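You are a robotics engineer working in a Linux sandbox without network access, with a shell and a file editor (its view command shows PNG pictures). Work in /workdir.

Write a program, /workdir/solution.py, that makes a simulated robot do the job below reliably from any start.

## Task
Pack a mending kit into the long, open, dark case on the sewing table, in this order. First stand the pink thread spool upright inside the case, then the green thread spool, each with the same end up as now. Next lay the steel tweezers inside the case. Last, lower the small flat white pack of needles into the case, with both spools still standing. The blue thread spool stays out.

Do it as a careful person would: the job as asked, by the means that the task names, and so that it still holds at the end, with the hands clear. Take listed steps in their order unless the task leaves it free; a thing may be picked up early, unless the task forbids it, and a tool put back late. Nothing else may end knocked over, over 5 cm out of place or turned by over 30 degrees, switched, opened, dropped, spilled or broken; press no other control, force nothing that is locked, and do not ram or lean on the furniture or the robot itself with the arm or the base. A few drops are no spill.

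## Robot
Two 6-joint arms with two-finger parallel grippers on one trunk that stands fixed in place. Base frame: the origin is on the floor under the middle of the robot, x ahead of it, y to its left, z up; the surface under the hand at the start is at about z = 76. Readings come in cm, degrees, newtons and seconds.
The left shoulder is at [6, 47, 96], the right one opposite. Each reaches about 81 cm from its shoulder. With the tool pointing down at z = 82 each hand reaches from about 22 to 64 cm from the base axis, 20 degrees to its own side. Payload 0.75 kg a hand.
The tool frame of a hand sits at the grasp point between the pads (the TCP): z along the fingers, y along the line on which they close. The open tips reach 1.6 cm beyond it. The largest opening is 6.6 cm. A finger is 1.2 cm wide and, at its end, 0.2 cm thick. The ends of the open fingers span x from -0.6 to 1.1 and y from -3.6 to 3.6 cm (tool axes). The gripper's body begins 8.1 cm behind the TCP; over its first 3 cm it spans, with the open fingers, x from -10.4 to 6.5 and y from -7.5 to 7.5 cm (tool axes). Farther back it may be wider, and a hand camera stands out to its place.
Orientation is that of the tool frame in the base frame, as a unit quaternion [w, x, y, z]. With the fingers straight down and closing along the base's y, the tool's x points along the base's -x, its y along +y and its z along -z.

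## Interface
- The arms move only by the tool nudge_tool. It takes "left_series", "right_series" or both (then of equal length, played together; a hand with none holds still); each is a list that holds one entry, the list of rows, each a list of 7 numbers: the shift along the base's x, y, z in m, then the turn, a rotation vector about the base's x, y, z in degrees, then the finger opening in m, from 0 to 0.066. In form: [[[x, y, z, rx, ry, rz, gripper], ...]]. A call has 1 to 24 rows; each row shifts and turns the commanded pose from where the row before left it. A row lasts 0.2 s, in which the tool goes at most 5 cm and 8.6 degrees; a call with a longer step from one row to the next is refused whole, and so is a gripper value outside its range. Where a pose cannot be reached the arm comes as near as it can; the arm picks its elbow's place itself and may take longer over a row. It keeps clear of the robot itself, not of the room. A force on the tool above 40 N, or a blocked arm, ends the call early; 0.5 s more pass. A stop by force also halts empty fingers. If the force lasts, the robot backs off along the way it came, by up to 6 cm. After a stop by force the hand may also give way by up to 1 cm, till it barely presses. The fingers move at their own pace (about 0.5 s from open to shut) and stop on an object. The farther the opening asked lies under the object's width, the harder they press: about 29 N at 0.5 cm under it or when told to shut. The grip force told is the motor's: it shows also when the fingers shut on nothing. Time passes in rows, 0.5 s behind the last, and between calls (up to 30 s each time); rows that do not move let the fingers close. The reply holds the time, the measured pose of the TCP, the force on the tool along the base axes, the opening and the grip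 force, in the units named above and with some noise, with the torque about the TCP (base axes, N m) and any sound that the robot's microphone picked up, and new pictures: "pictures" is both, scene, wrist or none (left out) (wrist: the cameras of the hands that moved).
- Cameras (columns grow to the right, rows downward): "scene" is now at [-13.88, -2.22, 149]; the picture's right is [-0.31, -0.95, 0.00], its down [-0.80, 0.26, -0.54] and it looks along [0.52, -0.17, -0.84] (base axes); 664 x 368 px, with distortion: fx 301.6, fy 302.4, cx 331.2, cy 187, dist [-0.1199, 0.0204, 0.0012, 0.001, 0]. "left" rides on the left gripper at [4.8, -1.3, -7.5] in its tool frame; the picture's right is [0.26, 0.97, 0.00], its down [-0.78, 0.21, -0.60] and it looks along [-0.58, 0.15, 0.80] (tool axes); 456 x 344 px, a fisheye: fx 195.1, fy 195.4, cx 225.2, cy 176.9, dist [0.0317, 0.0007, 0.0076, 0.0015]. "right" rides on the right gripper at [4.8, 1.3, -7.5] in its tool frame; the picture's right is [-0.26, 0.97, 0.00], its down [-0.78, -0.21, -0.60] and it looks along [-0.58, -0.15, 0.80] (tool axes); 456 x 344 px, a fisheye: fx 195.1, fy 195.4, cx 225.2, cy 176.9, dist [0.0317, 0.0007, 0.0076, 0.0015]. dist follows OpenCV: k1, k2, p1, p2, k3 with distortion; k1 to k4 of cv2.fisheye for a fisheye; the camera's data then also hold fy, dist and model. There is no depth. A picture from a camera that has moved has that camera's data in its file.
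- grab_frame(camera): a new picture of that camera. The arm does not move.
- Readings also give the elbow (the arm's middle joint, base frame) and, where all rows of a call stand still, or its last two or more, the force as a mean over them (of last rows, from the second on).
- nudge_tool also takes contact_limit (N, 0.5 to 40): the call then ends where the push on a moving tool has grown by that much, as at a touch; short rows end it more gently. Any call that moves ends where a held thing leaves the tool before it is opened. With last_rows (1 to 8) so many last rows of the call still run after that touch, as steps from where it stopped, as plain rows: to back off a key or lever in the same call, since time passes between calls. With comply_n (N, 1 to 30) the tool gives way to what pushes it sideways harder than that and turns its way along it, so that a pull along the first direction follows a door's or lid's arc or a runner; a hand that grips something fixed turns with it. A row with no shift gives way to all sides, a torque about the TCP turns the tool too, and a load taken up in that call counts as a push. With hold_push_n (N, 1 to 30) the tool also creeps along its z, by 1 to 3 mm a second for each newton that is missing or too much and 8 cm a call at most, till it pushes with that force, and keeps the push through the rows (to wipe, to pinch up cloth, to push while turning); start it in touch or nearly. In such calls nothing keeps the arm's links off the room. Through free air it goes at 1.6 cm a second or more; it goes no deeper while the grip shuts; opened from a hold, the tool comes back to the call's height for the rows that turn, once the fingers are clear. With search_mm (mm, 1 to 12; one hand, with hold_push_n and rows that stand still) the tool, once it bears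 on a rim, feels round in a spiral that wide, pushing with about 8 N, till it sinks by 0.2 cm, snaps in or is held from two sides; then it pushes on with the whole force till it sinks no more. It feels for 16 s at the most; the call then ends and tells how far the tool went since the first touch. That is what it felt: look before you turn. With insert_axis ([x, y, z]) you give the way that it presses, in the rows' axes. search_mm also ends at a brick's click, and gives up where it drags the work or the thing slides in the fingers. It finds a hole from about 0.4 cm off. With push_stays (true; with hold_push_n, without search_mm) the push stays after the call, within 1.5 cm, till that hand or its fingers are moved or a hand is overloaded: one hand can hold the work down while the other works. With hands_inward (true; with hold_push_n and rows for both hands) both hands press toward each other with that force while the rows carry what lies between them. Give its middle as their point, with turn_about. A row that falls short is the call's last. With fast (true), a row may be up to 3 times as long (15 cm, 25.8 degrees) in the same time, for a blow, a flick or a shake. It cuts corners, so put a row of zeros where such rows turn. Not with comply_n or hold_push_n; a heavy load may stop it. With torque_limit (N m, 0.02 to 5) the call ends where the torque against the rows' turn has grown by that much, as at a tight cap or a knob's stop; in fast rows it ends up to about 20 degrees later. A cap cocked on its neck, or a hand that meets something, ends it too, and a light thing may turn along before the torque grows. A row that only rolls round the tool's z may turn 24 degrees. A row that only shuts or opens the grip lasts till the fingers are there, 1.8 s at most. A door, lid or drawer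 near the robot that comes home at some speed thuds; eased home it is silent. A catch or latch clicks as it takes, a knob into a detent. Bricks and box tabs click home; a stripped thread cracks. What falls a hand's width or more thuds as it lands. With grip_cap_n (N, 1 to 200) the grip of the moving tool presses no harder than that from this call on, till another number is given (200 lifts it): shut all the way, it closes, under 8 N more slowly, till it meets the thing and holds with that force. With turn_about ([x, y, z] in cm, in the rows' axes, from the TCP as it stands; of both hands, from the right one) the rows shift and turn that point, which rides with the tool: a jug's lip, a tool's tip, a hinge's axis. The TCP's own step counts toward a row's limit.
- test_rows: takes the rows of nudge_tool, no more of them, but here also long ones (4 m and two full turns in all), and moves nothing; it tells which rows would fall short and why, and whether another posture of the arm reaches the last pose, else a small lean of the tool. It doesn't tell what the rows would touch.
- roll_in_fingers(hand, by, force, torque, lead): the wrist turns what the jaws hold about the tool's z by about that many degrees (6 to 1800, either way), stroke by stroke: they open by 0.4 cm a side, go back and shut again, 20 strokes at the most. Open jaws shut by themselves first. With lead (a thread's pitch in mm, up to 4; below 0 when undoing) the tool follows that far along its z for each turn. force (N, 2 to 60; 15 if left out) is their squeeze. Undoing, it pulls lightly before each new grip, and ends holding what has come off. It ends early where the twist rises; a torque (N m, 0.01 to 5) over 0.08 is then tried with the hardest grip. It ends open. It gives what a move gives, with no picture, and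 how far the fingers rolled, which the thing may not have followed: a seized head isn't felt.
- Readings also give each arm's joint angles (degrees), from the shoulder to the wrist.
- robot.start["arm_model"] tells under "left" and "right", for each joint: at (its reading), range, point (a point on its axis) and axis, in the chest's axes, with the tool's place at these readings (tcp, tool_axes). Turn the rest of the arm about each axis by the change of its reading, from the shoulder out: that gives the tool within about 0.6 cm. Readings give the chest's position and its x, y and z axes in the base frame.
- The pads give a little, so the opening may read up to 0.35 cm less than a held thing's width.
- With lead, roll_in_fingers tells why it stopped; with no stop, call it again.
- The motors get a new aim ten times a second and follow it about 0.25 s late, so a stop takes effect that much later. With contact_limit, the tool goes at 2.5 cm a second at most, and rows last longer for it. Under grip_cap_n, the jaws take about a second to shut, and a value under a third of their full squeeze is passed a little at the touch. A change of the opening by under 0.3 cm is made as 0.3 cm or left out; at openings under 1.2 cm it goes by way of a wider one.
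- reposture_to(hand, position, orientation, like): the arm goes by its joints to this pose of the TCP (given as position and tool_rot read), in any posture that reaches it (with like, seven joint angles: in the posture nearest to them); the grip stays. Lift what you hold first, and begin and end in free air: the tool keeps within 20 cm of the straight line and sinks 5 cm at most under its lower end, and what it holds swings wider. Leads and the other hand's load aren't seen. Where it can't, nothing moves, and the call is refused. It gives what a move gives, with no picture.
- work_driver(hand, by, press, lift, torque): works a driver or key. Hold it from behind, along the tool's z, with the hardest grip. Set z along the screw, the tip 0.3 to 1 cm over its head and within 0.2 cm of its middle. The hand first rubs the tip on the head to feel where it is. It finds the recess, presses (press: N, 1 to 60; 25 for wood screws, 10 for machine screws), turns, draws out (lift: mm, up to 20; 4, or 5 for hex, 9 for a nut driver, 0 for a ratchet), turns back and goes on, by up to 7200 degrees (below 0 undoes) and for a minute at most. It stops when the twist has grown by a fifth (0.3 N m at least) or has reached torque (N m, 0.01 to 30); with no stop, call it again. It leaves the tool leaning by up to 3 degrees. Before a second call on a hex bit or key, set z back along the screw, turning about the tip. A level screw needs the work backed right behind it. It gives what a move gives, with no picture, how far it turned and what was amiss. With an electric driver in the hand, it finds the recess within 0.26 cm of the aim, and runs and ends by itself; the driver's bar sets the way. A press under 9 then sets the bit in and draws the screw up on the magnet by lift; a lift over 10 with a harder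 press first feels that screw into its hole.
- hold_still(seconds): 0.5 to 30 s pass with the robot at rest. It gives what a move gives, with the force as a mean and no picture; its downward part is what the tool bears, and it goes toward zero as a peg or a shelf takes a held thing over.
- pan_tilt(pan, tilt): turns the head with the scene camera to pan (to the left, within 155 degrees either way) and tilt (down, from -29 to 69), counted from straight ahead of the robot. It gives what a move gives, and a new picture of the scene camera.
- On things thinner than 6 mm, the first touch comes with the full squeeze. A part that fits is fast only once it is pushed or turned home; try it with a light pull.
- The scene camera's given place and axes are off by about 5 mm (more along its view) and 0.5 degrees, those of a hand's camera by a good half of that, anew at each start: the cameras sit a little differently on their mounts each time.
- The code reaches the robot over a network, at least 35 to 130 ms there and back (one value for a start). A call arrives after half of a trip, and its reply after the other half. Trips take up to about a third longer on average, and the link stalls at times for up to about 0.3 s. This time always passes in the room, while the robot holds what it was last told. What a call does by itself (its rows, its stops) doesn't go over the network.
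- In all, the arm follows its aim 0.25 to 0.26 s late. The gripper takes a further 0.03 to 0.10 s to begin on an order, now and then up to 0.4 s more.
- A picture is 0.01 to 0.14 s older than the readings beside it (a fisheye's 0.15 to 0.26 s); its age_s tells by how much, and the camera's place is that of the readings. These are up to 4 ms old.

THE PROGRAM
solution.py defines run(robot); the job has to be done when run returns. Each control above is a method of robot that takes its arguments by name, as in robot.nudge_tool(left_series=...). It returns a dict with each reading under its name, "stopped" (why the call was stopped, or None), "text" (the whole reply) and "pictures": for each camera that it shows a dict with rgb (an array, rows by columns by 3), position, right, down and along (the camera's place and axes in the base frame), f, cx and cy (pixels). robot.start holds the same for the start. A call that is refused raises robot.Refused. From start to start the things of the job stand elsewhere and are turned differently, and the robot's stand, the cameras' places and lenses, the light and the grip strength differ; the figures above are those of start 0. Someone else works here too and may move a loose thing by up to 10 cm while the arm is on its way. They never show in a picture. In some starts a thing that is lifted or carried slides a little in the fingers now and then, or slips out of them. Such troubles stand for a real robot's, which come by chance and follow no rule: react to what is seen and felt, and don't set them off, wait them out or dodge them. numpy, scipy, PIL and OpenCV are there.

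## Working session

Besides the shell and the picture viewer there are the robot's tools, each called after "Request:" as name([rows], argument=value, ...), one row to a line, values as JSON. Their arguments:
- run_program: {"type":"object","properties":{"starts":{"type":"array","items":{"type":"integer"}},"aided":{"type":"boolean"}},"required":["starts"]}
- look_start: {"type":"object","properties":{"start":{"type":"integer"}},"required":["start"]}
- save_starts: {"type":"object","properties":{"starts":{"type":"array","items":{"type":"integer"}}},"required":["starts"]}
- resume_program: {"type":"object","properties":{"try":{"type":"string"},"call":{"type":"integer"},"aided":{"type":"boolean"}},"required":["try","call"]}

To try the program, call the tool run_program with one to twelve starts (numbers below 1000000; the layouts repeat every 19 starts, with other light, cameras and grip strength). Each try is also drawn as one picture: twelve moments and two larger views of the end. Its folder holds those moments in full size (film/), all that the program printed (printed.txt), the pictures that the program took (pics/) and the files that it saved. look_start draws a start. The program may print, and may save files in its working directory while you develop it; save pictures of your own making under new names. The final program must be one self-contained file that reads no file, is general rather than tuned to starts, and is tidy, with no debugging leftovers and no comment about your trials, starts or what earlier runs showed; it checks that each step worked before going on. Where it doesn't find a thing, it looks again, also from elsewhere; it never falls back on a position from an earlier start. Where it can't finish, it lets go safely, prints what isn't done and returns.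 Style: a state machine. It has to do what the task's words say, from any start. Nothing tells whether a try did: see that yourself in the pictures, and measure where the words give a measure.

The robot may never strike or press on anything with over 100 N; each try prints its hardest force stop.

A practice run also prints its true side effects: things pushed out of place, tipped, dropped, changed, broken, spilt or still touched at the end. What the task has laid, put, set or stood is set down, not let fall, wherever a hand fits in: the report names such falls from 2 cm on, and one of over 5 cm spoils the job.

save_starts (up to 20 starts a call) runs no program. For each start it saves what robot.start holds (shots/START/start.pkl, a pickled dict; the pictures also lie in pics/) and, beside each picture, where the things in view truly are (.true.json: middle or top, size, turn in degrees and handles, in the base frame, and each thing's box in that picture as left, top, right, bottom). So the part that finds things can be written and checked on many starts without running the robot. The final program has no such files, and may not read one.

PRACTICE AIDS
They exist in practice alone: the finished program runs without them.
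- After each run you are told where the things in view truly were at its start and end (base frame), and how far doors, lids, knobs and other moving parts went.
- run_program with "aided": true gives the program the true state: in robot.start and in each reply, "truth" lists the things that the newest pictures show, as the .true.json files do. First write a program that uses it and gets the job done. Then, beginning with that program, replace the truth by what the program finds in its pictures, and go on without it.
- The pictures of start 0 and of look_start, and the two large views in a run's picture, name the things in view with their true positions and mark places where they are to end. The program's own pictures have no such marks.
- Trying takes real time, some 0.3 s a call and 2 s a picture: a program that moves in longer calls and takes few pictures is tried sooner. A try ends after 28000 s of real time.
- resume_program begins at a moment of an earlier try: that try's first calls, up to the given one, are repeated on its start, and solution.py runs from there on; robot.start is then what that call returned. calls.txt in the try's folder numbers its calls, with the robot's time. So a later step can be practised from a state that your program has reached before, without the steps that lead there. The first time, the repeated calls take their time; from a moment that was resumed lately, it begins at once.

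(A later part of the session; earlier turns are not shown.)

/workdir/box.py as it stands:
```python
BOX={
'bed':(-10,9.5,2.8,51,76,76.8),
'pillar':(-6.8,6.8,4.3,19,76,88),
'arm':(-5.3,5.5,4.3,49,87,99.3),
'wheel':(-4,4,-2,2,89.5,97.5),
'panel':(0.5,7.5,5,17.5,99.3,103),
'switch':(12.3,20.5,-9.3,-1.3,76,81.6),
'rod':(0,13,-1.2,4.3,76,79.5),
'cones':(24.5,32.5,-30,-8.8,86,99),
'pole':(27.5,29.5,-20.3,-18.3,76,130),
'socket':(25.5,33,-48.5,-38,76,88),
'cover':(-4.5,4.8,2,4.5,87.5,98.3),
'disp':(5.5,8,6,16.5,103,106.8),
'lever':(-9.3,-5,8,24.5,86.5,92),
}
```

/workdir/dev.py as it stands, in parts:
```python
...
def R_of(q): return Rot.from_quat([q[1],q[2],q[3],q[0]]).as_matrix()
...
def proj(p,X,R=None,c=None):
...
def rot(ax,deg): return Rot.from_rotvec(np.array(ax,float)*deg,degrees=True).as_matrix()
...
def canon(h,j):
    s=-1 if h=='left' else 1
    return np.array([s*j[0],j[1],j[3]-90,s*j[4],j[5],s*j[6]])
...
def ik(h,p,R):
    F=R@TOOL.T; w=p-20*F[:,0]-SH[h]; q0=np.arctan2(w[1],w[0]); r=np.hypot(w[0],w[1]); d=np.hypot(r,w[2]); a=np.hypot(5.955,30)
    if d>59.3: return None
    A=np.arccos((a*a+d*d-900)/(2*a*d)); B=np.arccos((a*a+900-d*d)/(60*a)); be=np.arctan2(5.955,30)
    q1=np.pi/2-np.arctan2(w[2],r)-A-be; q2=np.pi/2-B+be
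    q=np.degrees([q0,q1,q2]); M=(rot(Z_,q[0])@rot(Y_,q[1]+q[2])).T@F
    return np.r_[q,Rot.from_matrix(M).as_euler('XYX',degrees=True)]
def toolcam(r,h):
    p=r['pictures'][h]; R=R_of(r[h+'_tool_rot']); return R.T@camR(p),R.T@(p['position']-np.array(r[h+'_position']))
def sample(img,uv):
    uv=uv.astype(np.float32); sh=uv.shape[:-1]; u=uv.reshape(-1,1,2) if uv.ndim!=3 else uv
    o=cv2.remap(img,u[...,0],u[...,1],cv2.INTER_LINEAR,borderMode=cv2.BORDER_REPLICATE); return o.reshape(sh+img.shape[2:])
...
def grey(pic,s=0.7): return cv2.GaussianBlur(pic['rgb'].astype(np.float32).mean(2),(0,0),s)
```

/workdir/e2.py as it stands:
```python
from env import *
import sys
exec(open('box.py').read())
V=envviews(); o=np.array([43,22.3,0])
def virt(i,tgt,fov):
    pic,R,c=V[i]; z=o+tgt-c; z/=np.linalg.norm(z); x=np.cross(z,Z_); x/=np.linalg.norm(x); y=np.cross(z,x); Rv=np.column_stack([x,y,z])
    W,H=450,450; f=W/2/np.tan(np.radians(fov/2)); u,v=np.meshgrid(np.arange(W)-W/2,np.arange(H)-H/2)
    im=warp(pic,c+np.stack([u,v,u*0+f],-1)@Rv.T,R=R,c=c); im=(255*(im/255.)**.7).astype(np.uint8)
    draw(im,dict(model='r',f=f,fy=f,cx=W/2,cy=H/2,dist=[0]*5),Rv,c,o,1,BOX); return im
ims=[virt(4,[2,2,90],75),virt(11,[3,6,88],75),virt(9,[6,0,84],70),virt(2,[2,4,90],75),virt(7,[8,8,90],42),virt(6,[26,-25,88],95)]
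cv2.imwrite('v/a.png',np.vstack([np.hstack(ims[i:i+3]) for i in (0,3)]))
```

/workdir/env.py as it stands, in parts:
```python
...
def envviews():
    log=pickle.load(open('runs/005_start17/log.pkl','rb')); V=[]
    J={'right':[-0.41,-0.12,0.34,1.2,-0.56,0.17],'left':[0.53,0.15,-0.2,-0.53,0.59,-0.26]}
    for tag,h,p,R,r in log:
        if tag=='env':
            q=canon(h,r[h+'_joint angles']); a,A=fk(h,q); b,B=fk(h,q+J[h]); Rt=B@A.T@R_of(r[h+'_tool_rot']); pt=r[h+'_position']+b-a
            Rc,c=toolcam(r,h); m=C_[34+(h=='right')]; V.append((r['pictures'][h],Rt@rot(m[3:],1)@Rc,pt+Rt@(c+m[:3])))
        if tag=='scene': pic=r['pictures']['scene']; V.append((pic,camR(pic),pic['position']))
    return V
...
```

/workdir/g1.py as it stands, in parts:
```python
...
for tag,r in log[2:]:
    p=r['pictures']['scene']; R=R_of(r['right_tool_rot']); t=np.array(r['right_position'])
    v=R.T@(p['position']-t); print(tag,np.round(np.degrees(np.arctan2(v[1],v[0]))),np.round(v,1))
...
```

View /workdir/v/a.png

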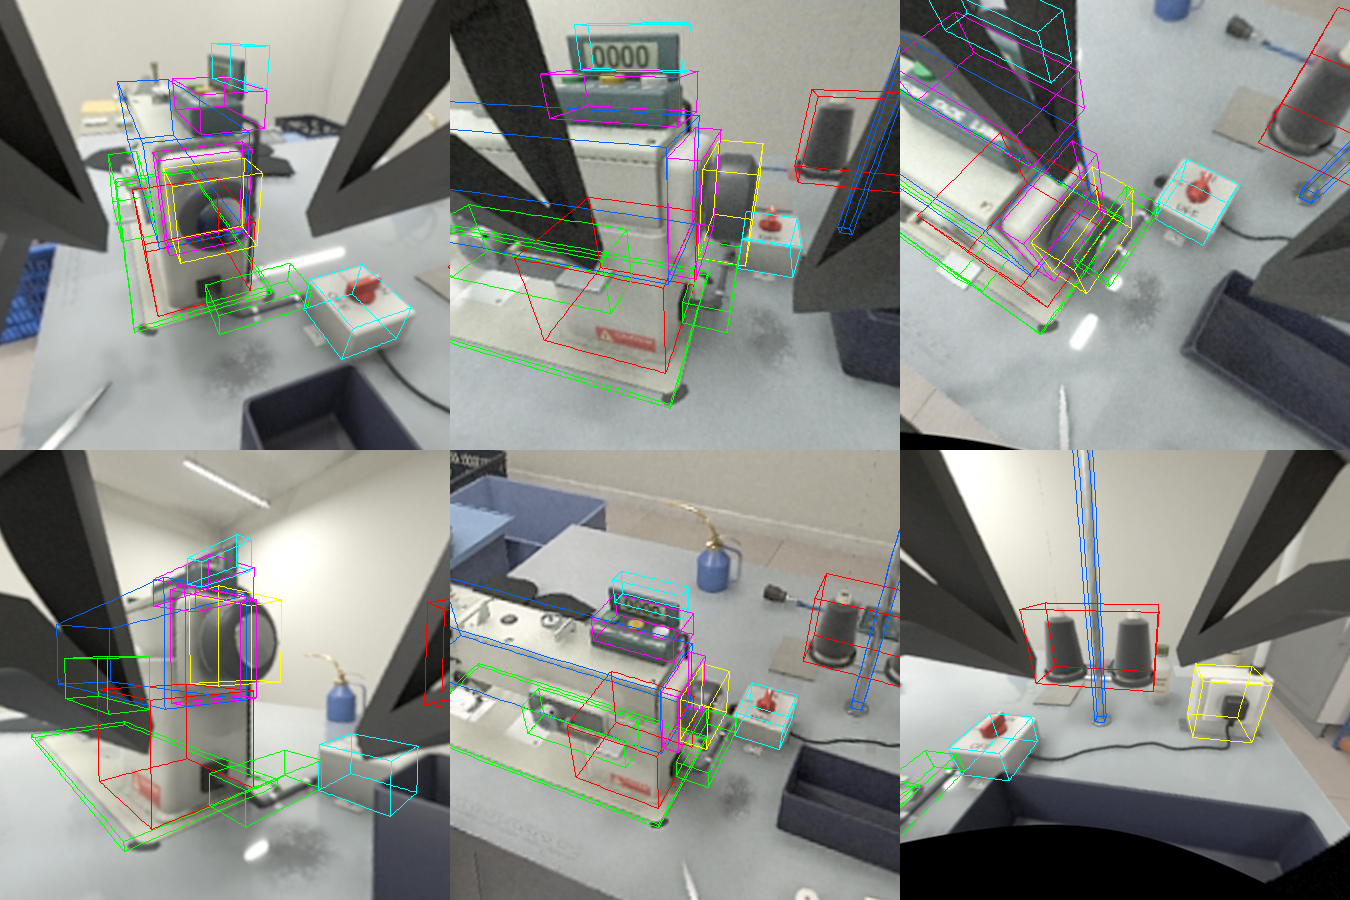

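View /workdir/v/b.png

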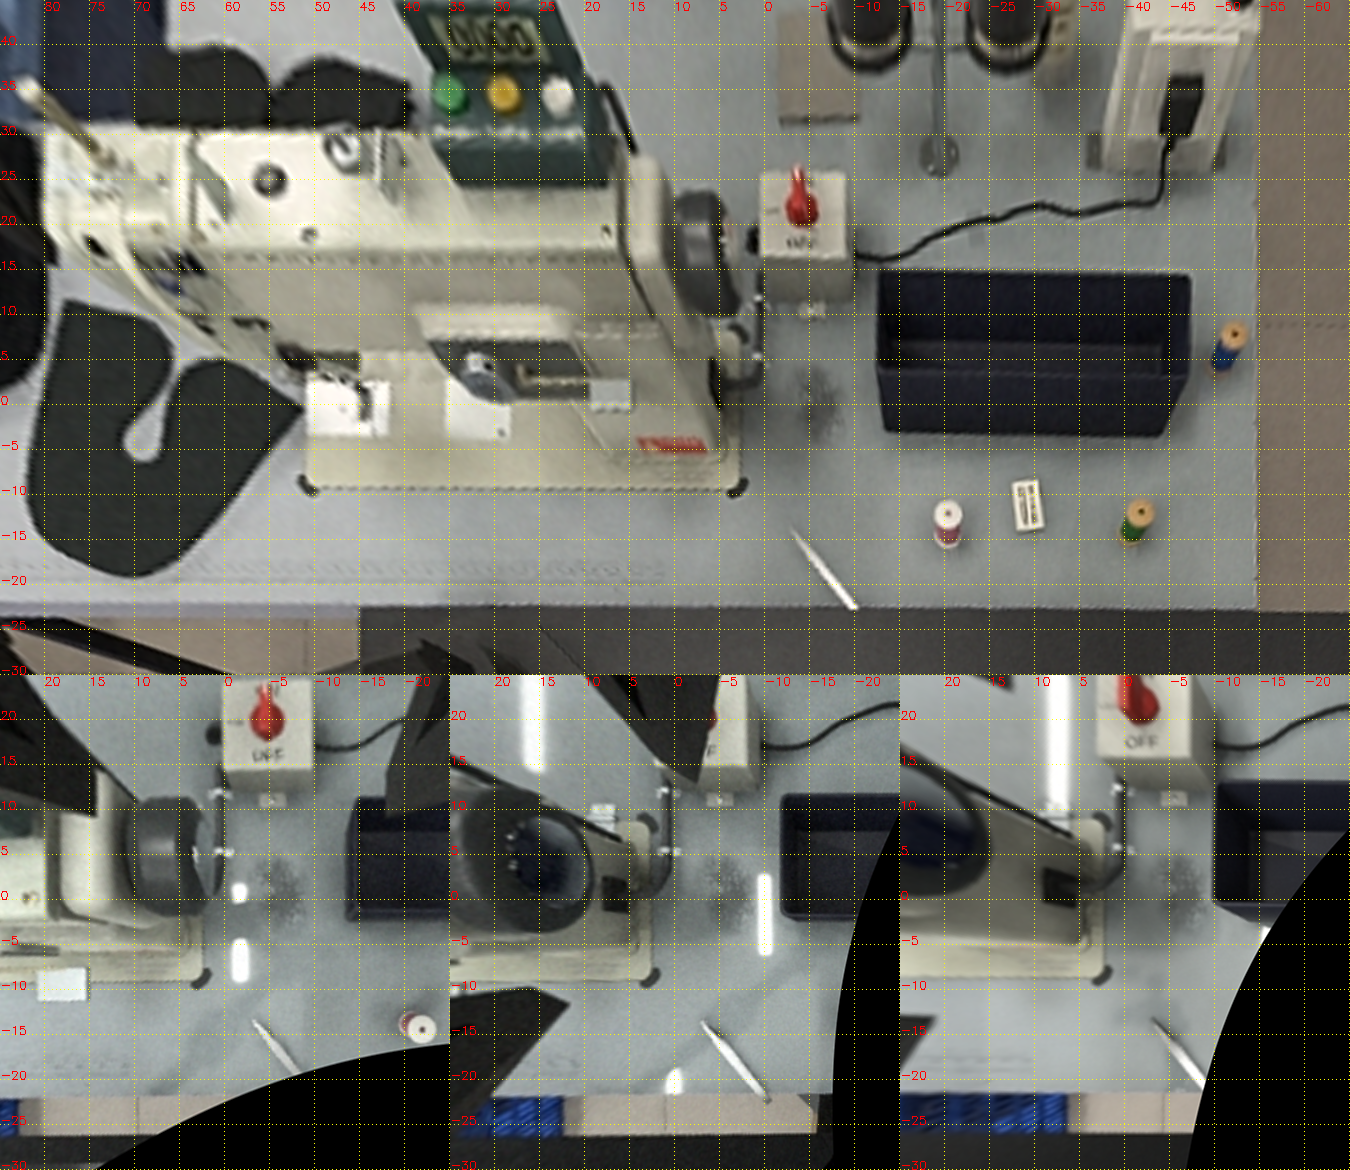

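```bash
cd /workdir
cat > g2.py <<'E'
from dev import *
from scipy.optimize import minimize
np.set_printoptions(precision=2,suppress=True,linewidth=170)
log=pickle.load(open('runs/005_start17/log.pkl','rb')); L=[l[4] for l in log if l[0]=='roll']
D=[]
for r in L:
    p=r['pictures']['scene']; g=grey(p,.6); m=(g<np.median(g[100:250,200:300])*.68).astype(np.uint8)
    sd=cv2.distanceTransform(1-m,cv2.DIST_L2,5)-cv2.distanceTransform(m,cv2.DIST_L2,5)
    D.append((p,R_of(r['right_tool_rot']),np.array(r['right_position']),sd.astype(np.float32),r['right_opening']))
def occ(x,G):
    o=np.full(len(G),-99.)
    for p,R,t,sd,w in D:
        uv=proj(p,t+x[3:]+G@(rot(x[:3],1)@R).T); o=np.maximum(o,np.concatenate([sample(sd,u) for u in np.array_split(uv,1+len(uv)//30000)]))
    return o
def grid(s): return np.stack(np.meshgrid(np.arange(-12,8,s),np.arange(-9,9,s),np.arange(-22,3,s),indexing='ij'),-1)
G=grid(.6).reshape(-1,3); G=G[G[:,2]>-16]; G=G[occ(np.zeros(6),G)<22]
best=minimize(lambda v:-np.sum(1/(1+np.exp(np.clip(occ(np.array([v[0],0,v[1],v[2],0,v[3]]),G)*1.,-20,20)))),np.zeros(4),method='Powell',options=dict(xtol=.02,ftol=1e-4))
v=best.x; x=np.array([v[0],0,v[1],v[2],0,v[3]]); print(x)
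s=.15; G=grid(s); O=(occ(x,G.reshape(-1,3))<0.3).reshape(G.shape[:3]); np.save('hull.npy',O)
S=4;ims=[]
def show(M,a0,b0):
    im=cv2.cvtColor(cv2.resize((255-M*170).astype(np.uint8),None,fx=S,fy=S,interpolation=0),cv2.COLOR_GRAY2BGR)
    for a in range(int(a0)+1,int(a0+M.shape[0]*s)+1): k=min(int((a-a0)/s*S+S/2),im.shape[0]-1); im[k,::4]=(0,0,255); cv2.putText(im,str(a),(0,k),0,.35,(255,0,0))
    for b in range(int(b0)+1,int(b0+M.shape[1]*s)+1): k=min(int((b-b0)/s*S+S/2),im.shape[1]-1); im[::4,k]=(0,0,255); cv2.putText(im,str(b),(k-8,10),0,.35,(255,0,0))
    return im
a=show(O.any(1),-12,-22); b=show(O.any(0),-9,-22); b=np.pad(b,((0,a.shape[0]-b.shape[0]),(0,0),(0,0)))
S=2; sl=[show(O[:,:,int((z+22)/s)],-12,-9) for z in(0,-2,-3.5,-5,-6.5,-7.5,-8.5,-10,-12,-17)]
c=np.vstack([np.hstack(sl[:5]),np.hstack(sl[5:])]); top=np.hstack([a,b]); c=np.pad(c,((0,0),(0,top.shape[1]-c.shape[1]),(0,0)))
cv2.imwrite('v/a.png',np.vstack([top,c]))
E
time python3 g2.py
```

```text
[  1.28   0.    -0.01  43.03   0.   -21.  ]
real	0m14.774s
user	0m16.811s
sys	0m3.067s
```

View /workdir/v/a.png

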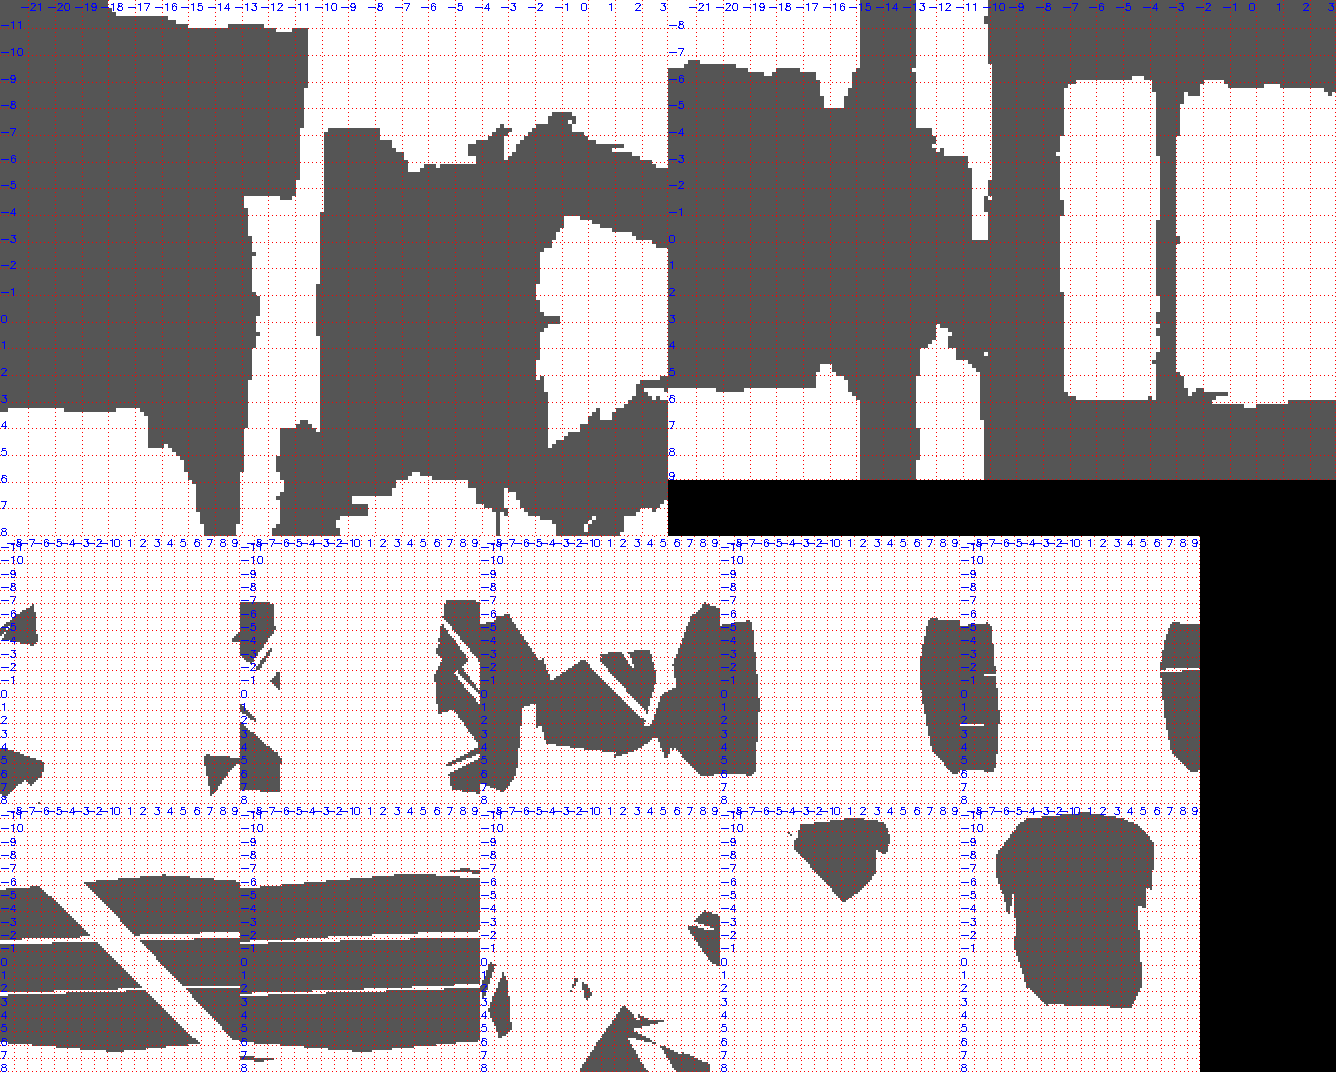

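```bash
cd /workdir; python3 - <<'E'
s=open('g2.py').read()
s=s.replace("occ(np.array([v[0],0,v[1],v[2],0,v[3]]),G)","occ(np.array([v[0],0,0,0,0,v[1]]),G)").replace("np.zeros(4),method='Powell',options=dict(xtol=.02,ftol=1e-4))","np.zeros(2),method='Powell',bounds=[(-5,5),(-3,3)],options=dict(xtol=.02,ftol=1e-4))").replace("x=np.array([v[0],0,v[1],v[2],0,v[3]]); print","x=np.array([v[0],0,0,0,0,v[1]]); print")
open('g2.py','w').write(s)
E
python3 g2.py
```

```text
[0.57 0.   0.   0.   0.   0.09]
```

View /workdir/v/a.png

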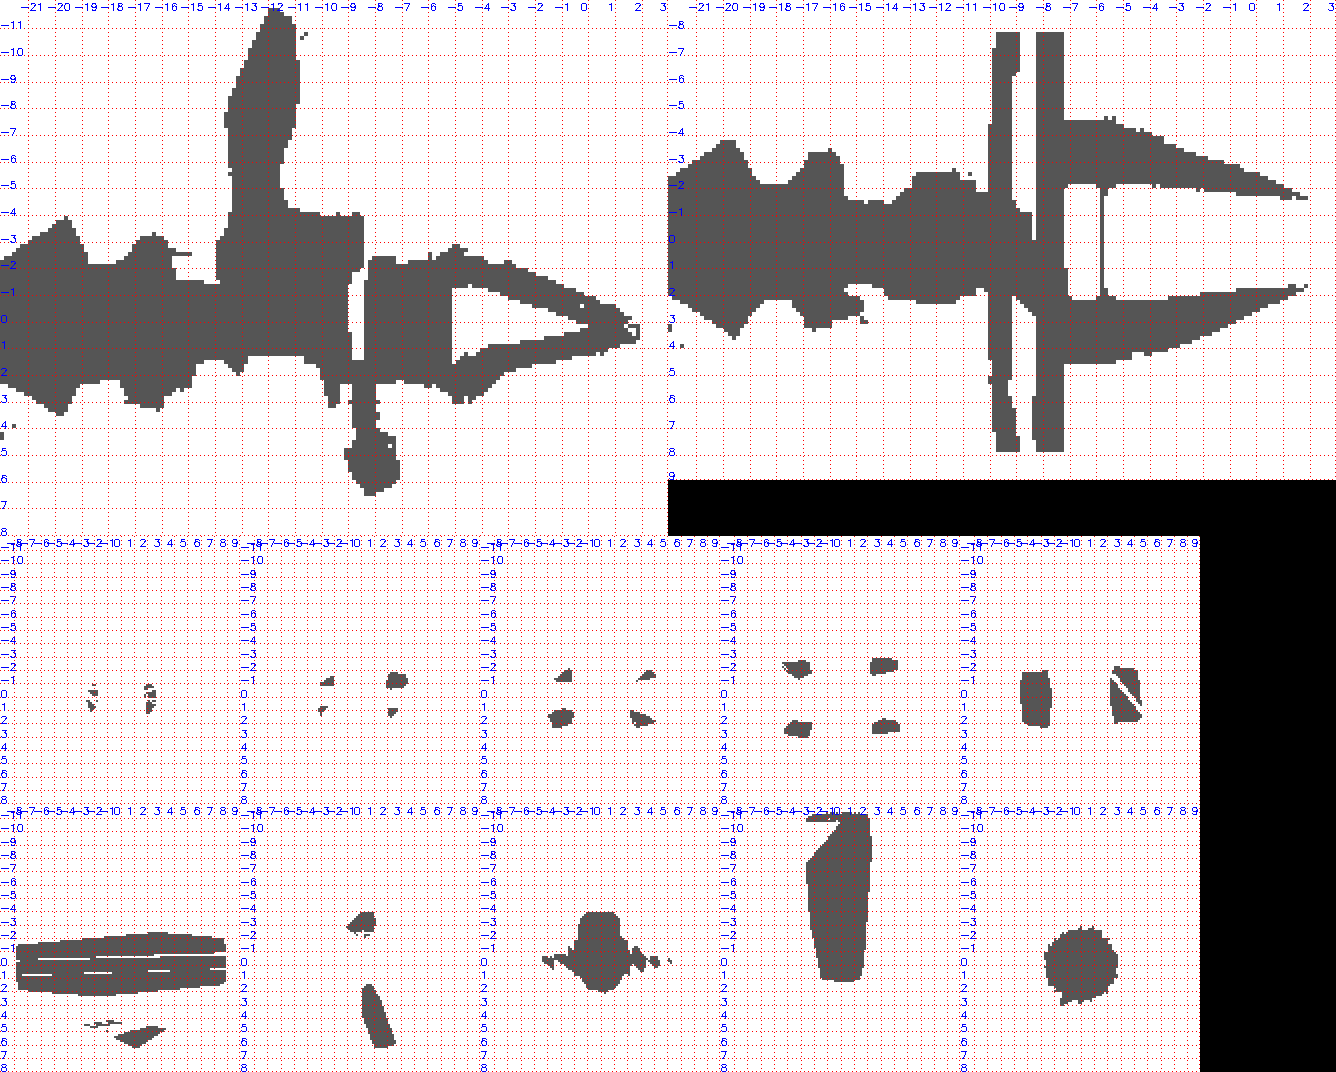

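```bash
cd /workdir
cat > d8.py <<'E'
from dev import *
np.set_printoptions(precision=2,suppress=True,linewidth=170,sign=' ')
for run in('004_start7','004_start17','005_start17','003_start4'):
    log=pickle.load(open(f'runs/{run}/log.pkl','rb'))
    for h in('right','left'):
        s=log[0][4]; prev=(np.array(s[h+'_position']),R_of(s[h+'_tool_rot'])); D=[]
        for tag,hh,p,R,r in log[1:]:
            if hh!=h: continue
            if 'short' in r['text'] or tag=='roll': break
            qc=ik(h,p,R); w=Rot.from_matrix(R@prev[1].T).as_rotvec(degrees=True); d=np.linalg.norm(p-prev[0])+np.linalg.norm(w)*.3
            if d>2 and qc is not None:
                k=min(1,4/d); qb=ik(h,p+(prev[0]-p)*k,rot(-w*k,1)@R)
                if qb is not None: D.append((qc-qb,qc-canon(h,r[h+'_joint angles']),qc))
            prev=(p,R)
        V,E,Q=map(np.array,zip(*D)); o=''
        for j in range(6):
            th=[.6,2.6,2,1.5,1.5,1.5][j]; a=E[V[:,j]>th,j]; b=E[V[:,j]<-th,j]
            o+=f' | {a.mean():5.2f}±{a.std():.2f} {b.mean():5.2f}±{b.std():.2f}' if len(a) and len(b) else ' | '+' '*21
        print(run,h[0],o)
E
python3 d8.py
```

```text
004_start7 r  |  0.21±0.27 -0.23±0.32 |  0.77±0.35 -1.60±0.27 |  0.47±0.66 -0.37±0.93 |  0.19±0.63 -0.23±0.00 | -0.08±0.50 -0.18±0.37 |  0.22±0.26  0.22±0.32
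004_start7 l  |  0.29±0.32  0.12±0.33 |  0.55±0.64 -1.25±0.10 | -0.25±0.61 -0.52±0.80 |  0.49±0.05  0.10±0.00 | -0.12±0.65 -0.19±0.58 |  0.31±0.31  0.24±0.26
004_start17 r  | -0.03±0.27 -0.29±0.31 |  1.22±0.23 -0.94±0.16 | -0.14±0.65 -1.41±0.58 |                       |  0.56±0.36 -0.01±0.41 | -0.23±0.49 -0.05±0.22
004_start17 l  | -0.03±0.35 -0.04±0.22 |  0.93±0.52 -1.20±0.05 | -0.04±0.45 -1.12±0.77 |  1.36±0.00 -0.11±1.08 |  0.19±0.61 -0.36±0.65 | -0.13±0.28  0.20±0.30
005_start17 r  |  0.28±0.13  0.33±0.08 |                       |                       | -1.00±0.90 -0.60±0.17 |  0.50±0.74  0.53±0.33 |  0.66±0.41  0.85±0.79
005_start17 l  | -0.98±0.59 -0.26±0.22 | -0.16±0.47  0.02±0.09 |  0.91±0.33  1.39±0.62 |  0.80±0.02  0.80±0.56 | -1.04±0.58 -0.54±0.00 | -1.06±0.85 -0.93±0.47
003_start4 r  |  0.11±0.00 -0.09±0.15 |  0.96±0.13 -1.07±0.39 | -0.20±0.30 -1.02±0.01 |                       |  0.22±0.13  0.04±0.26 | -0.07±0.16  0.00±0.47
003_start4 l  |  0.10±0.00  0.05±0.02 |  0.91±0.14 -1.08±0.00 | -0.25±0.00 -0.89±0.67 |                       |  0.20±0.46 -0.06±0.00 |  0.40±0.00  0.07±0.00
```

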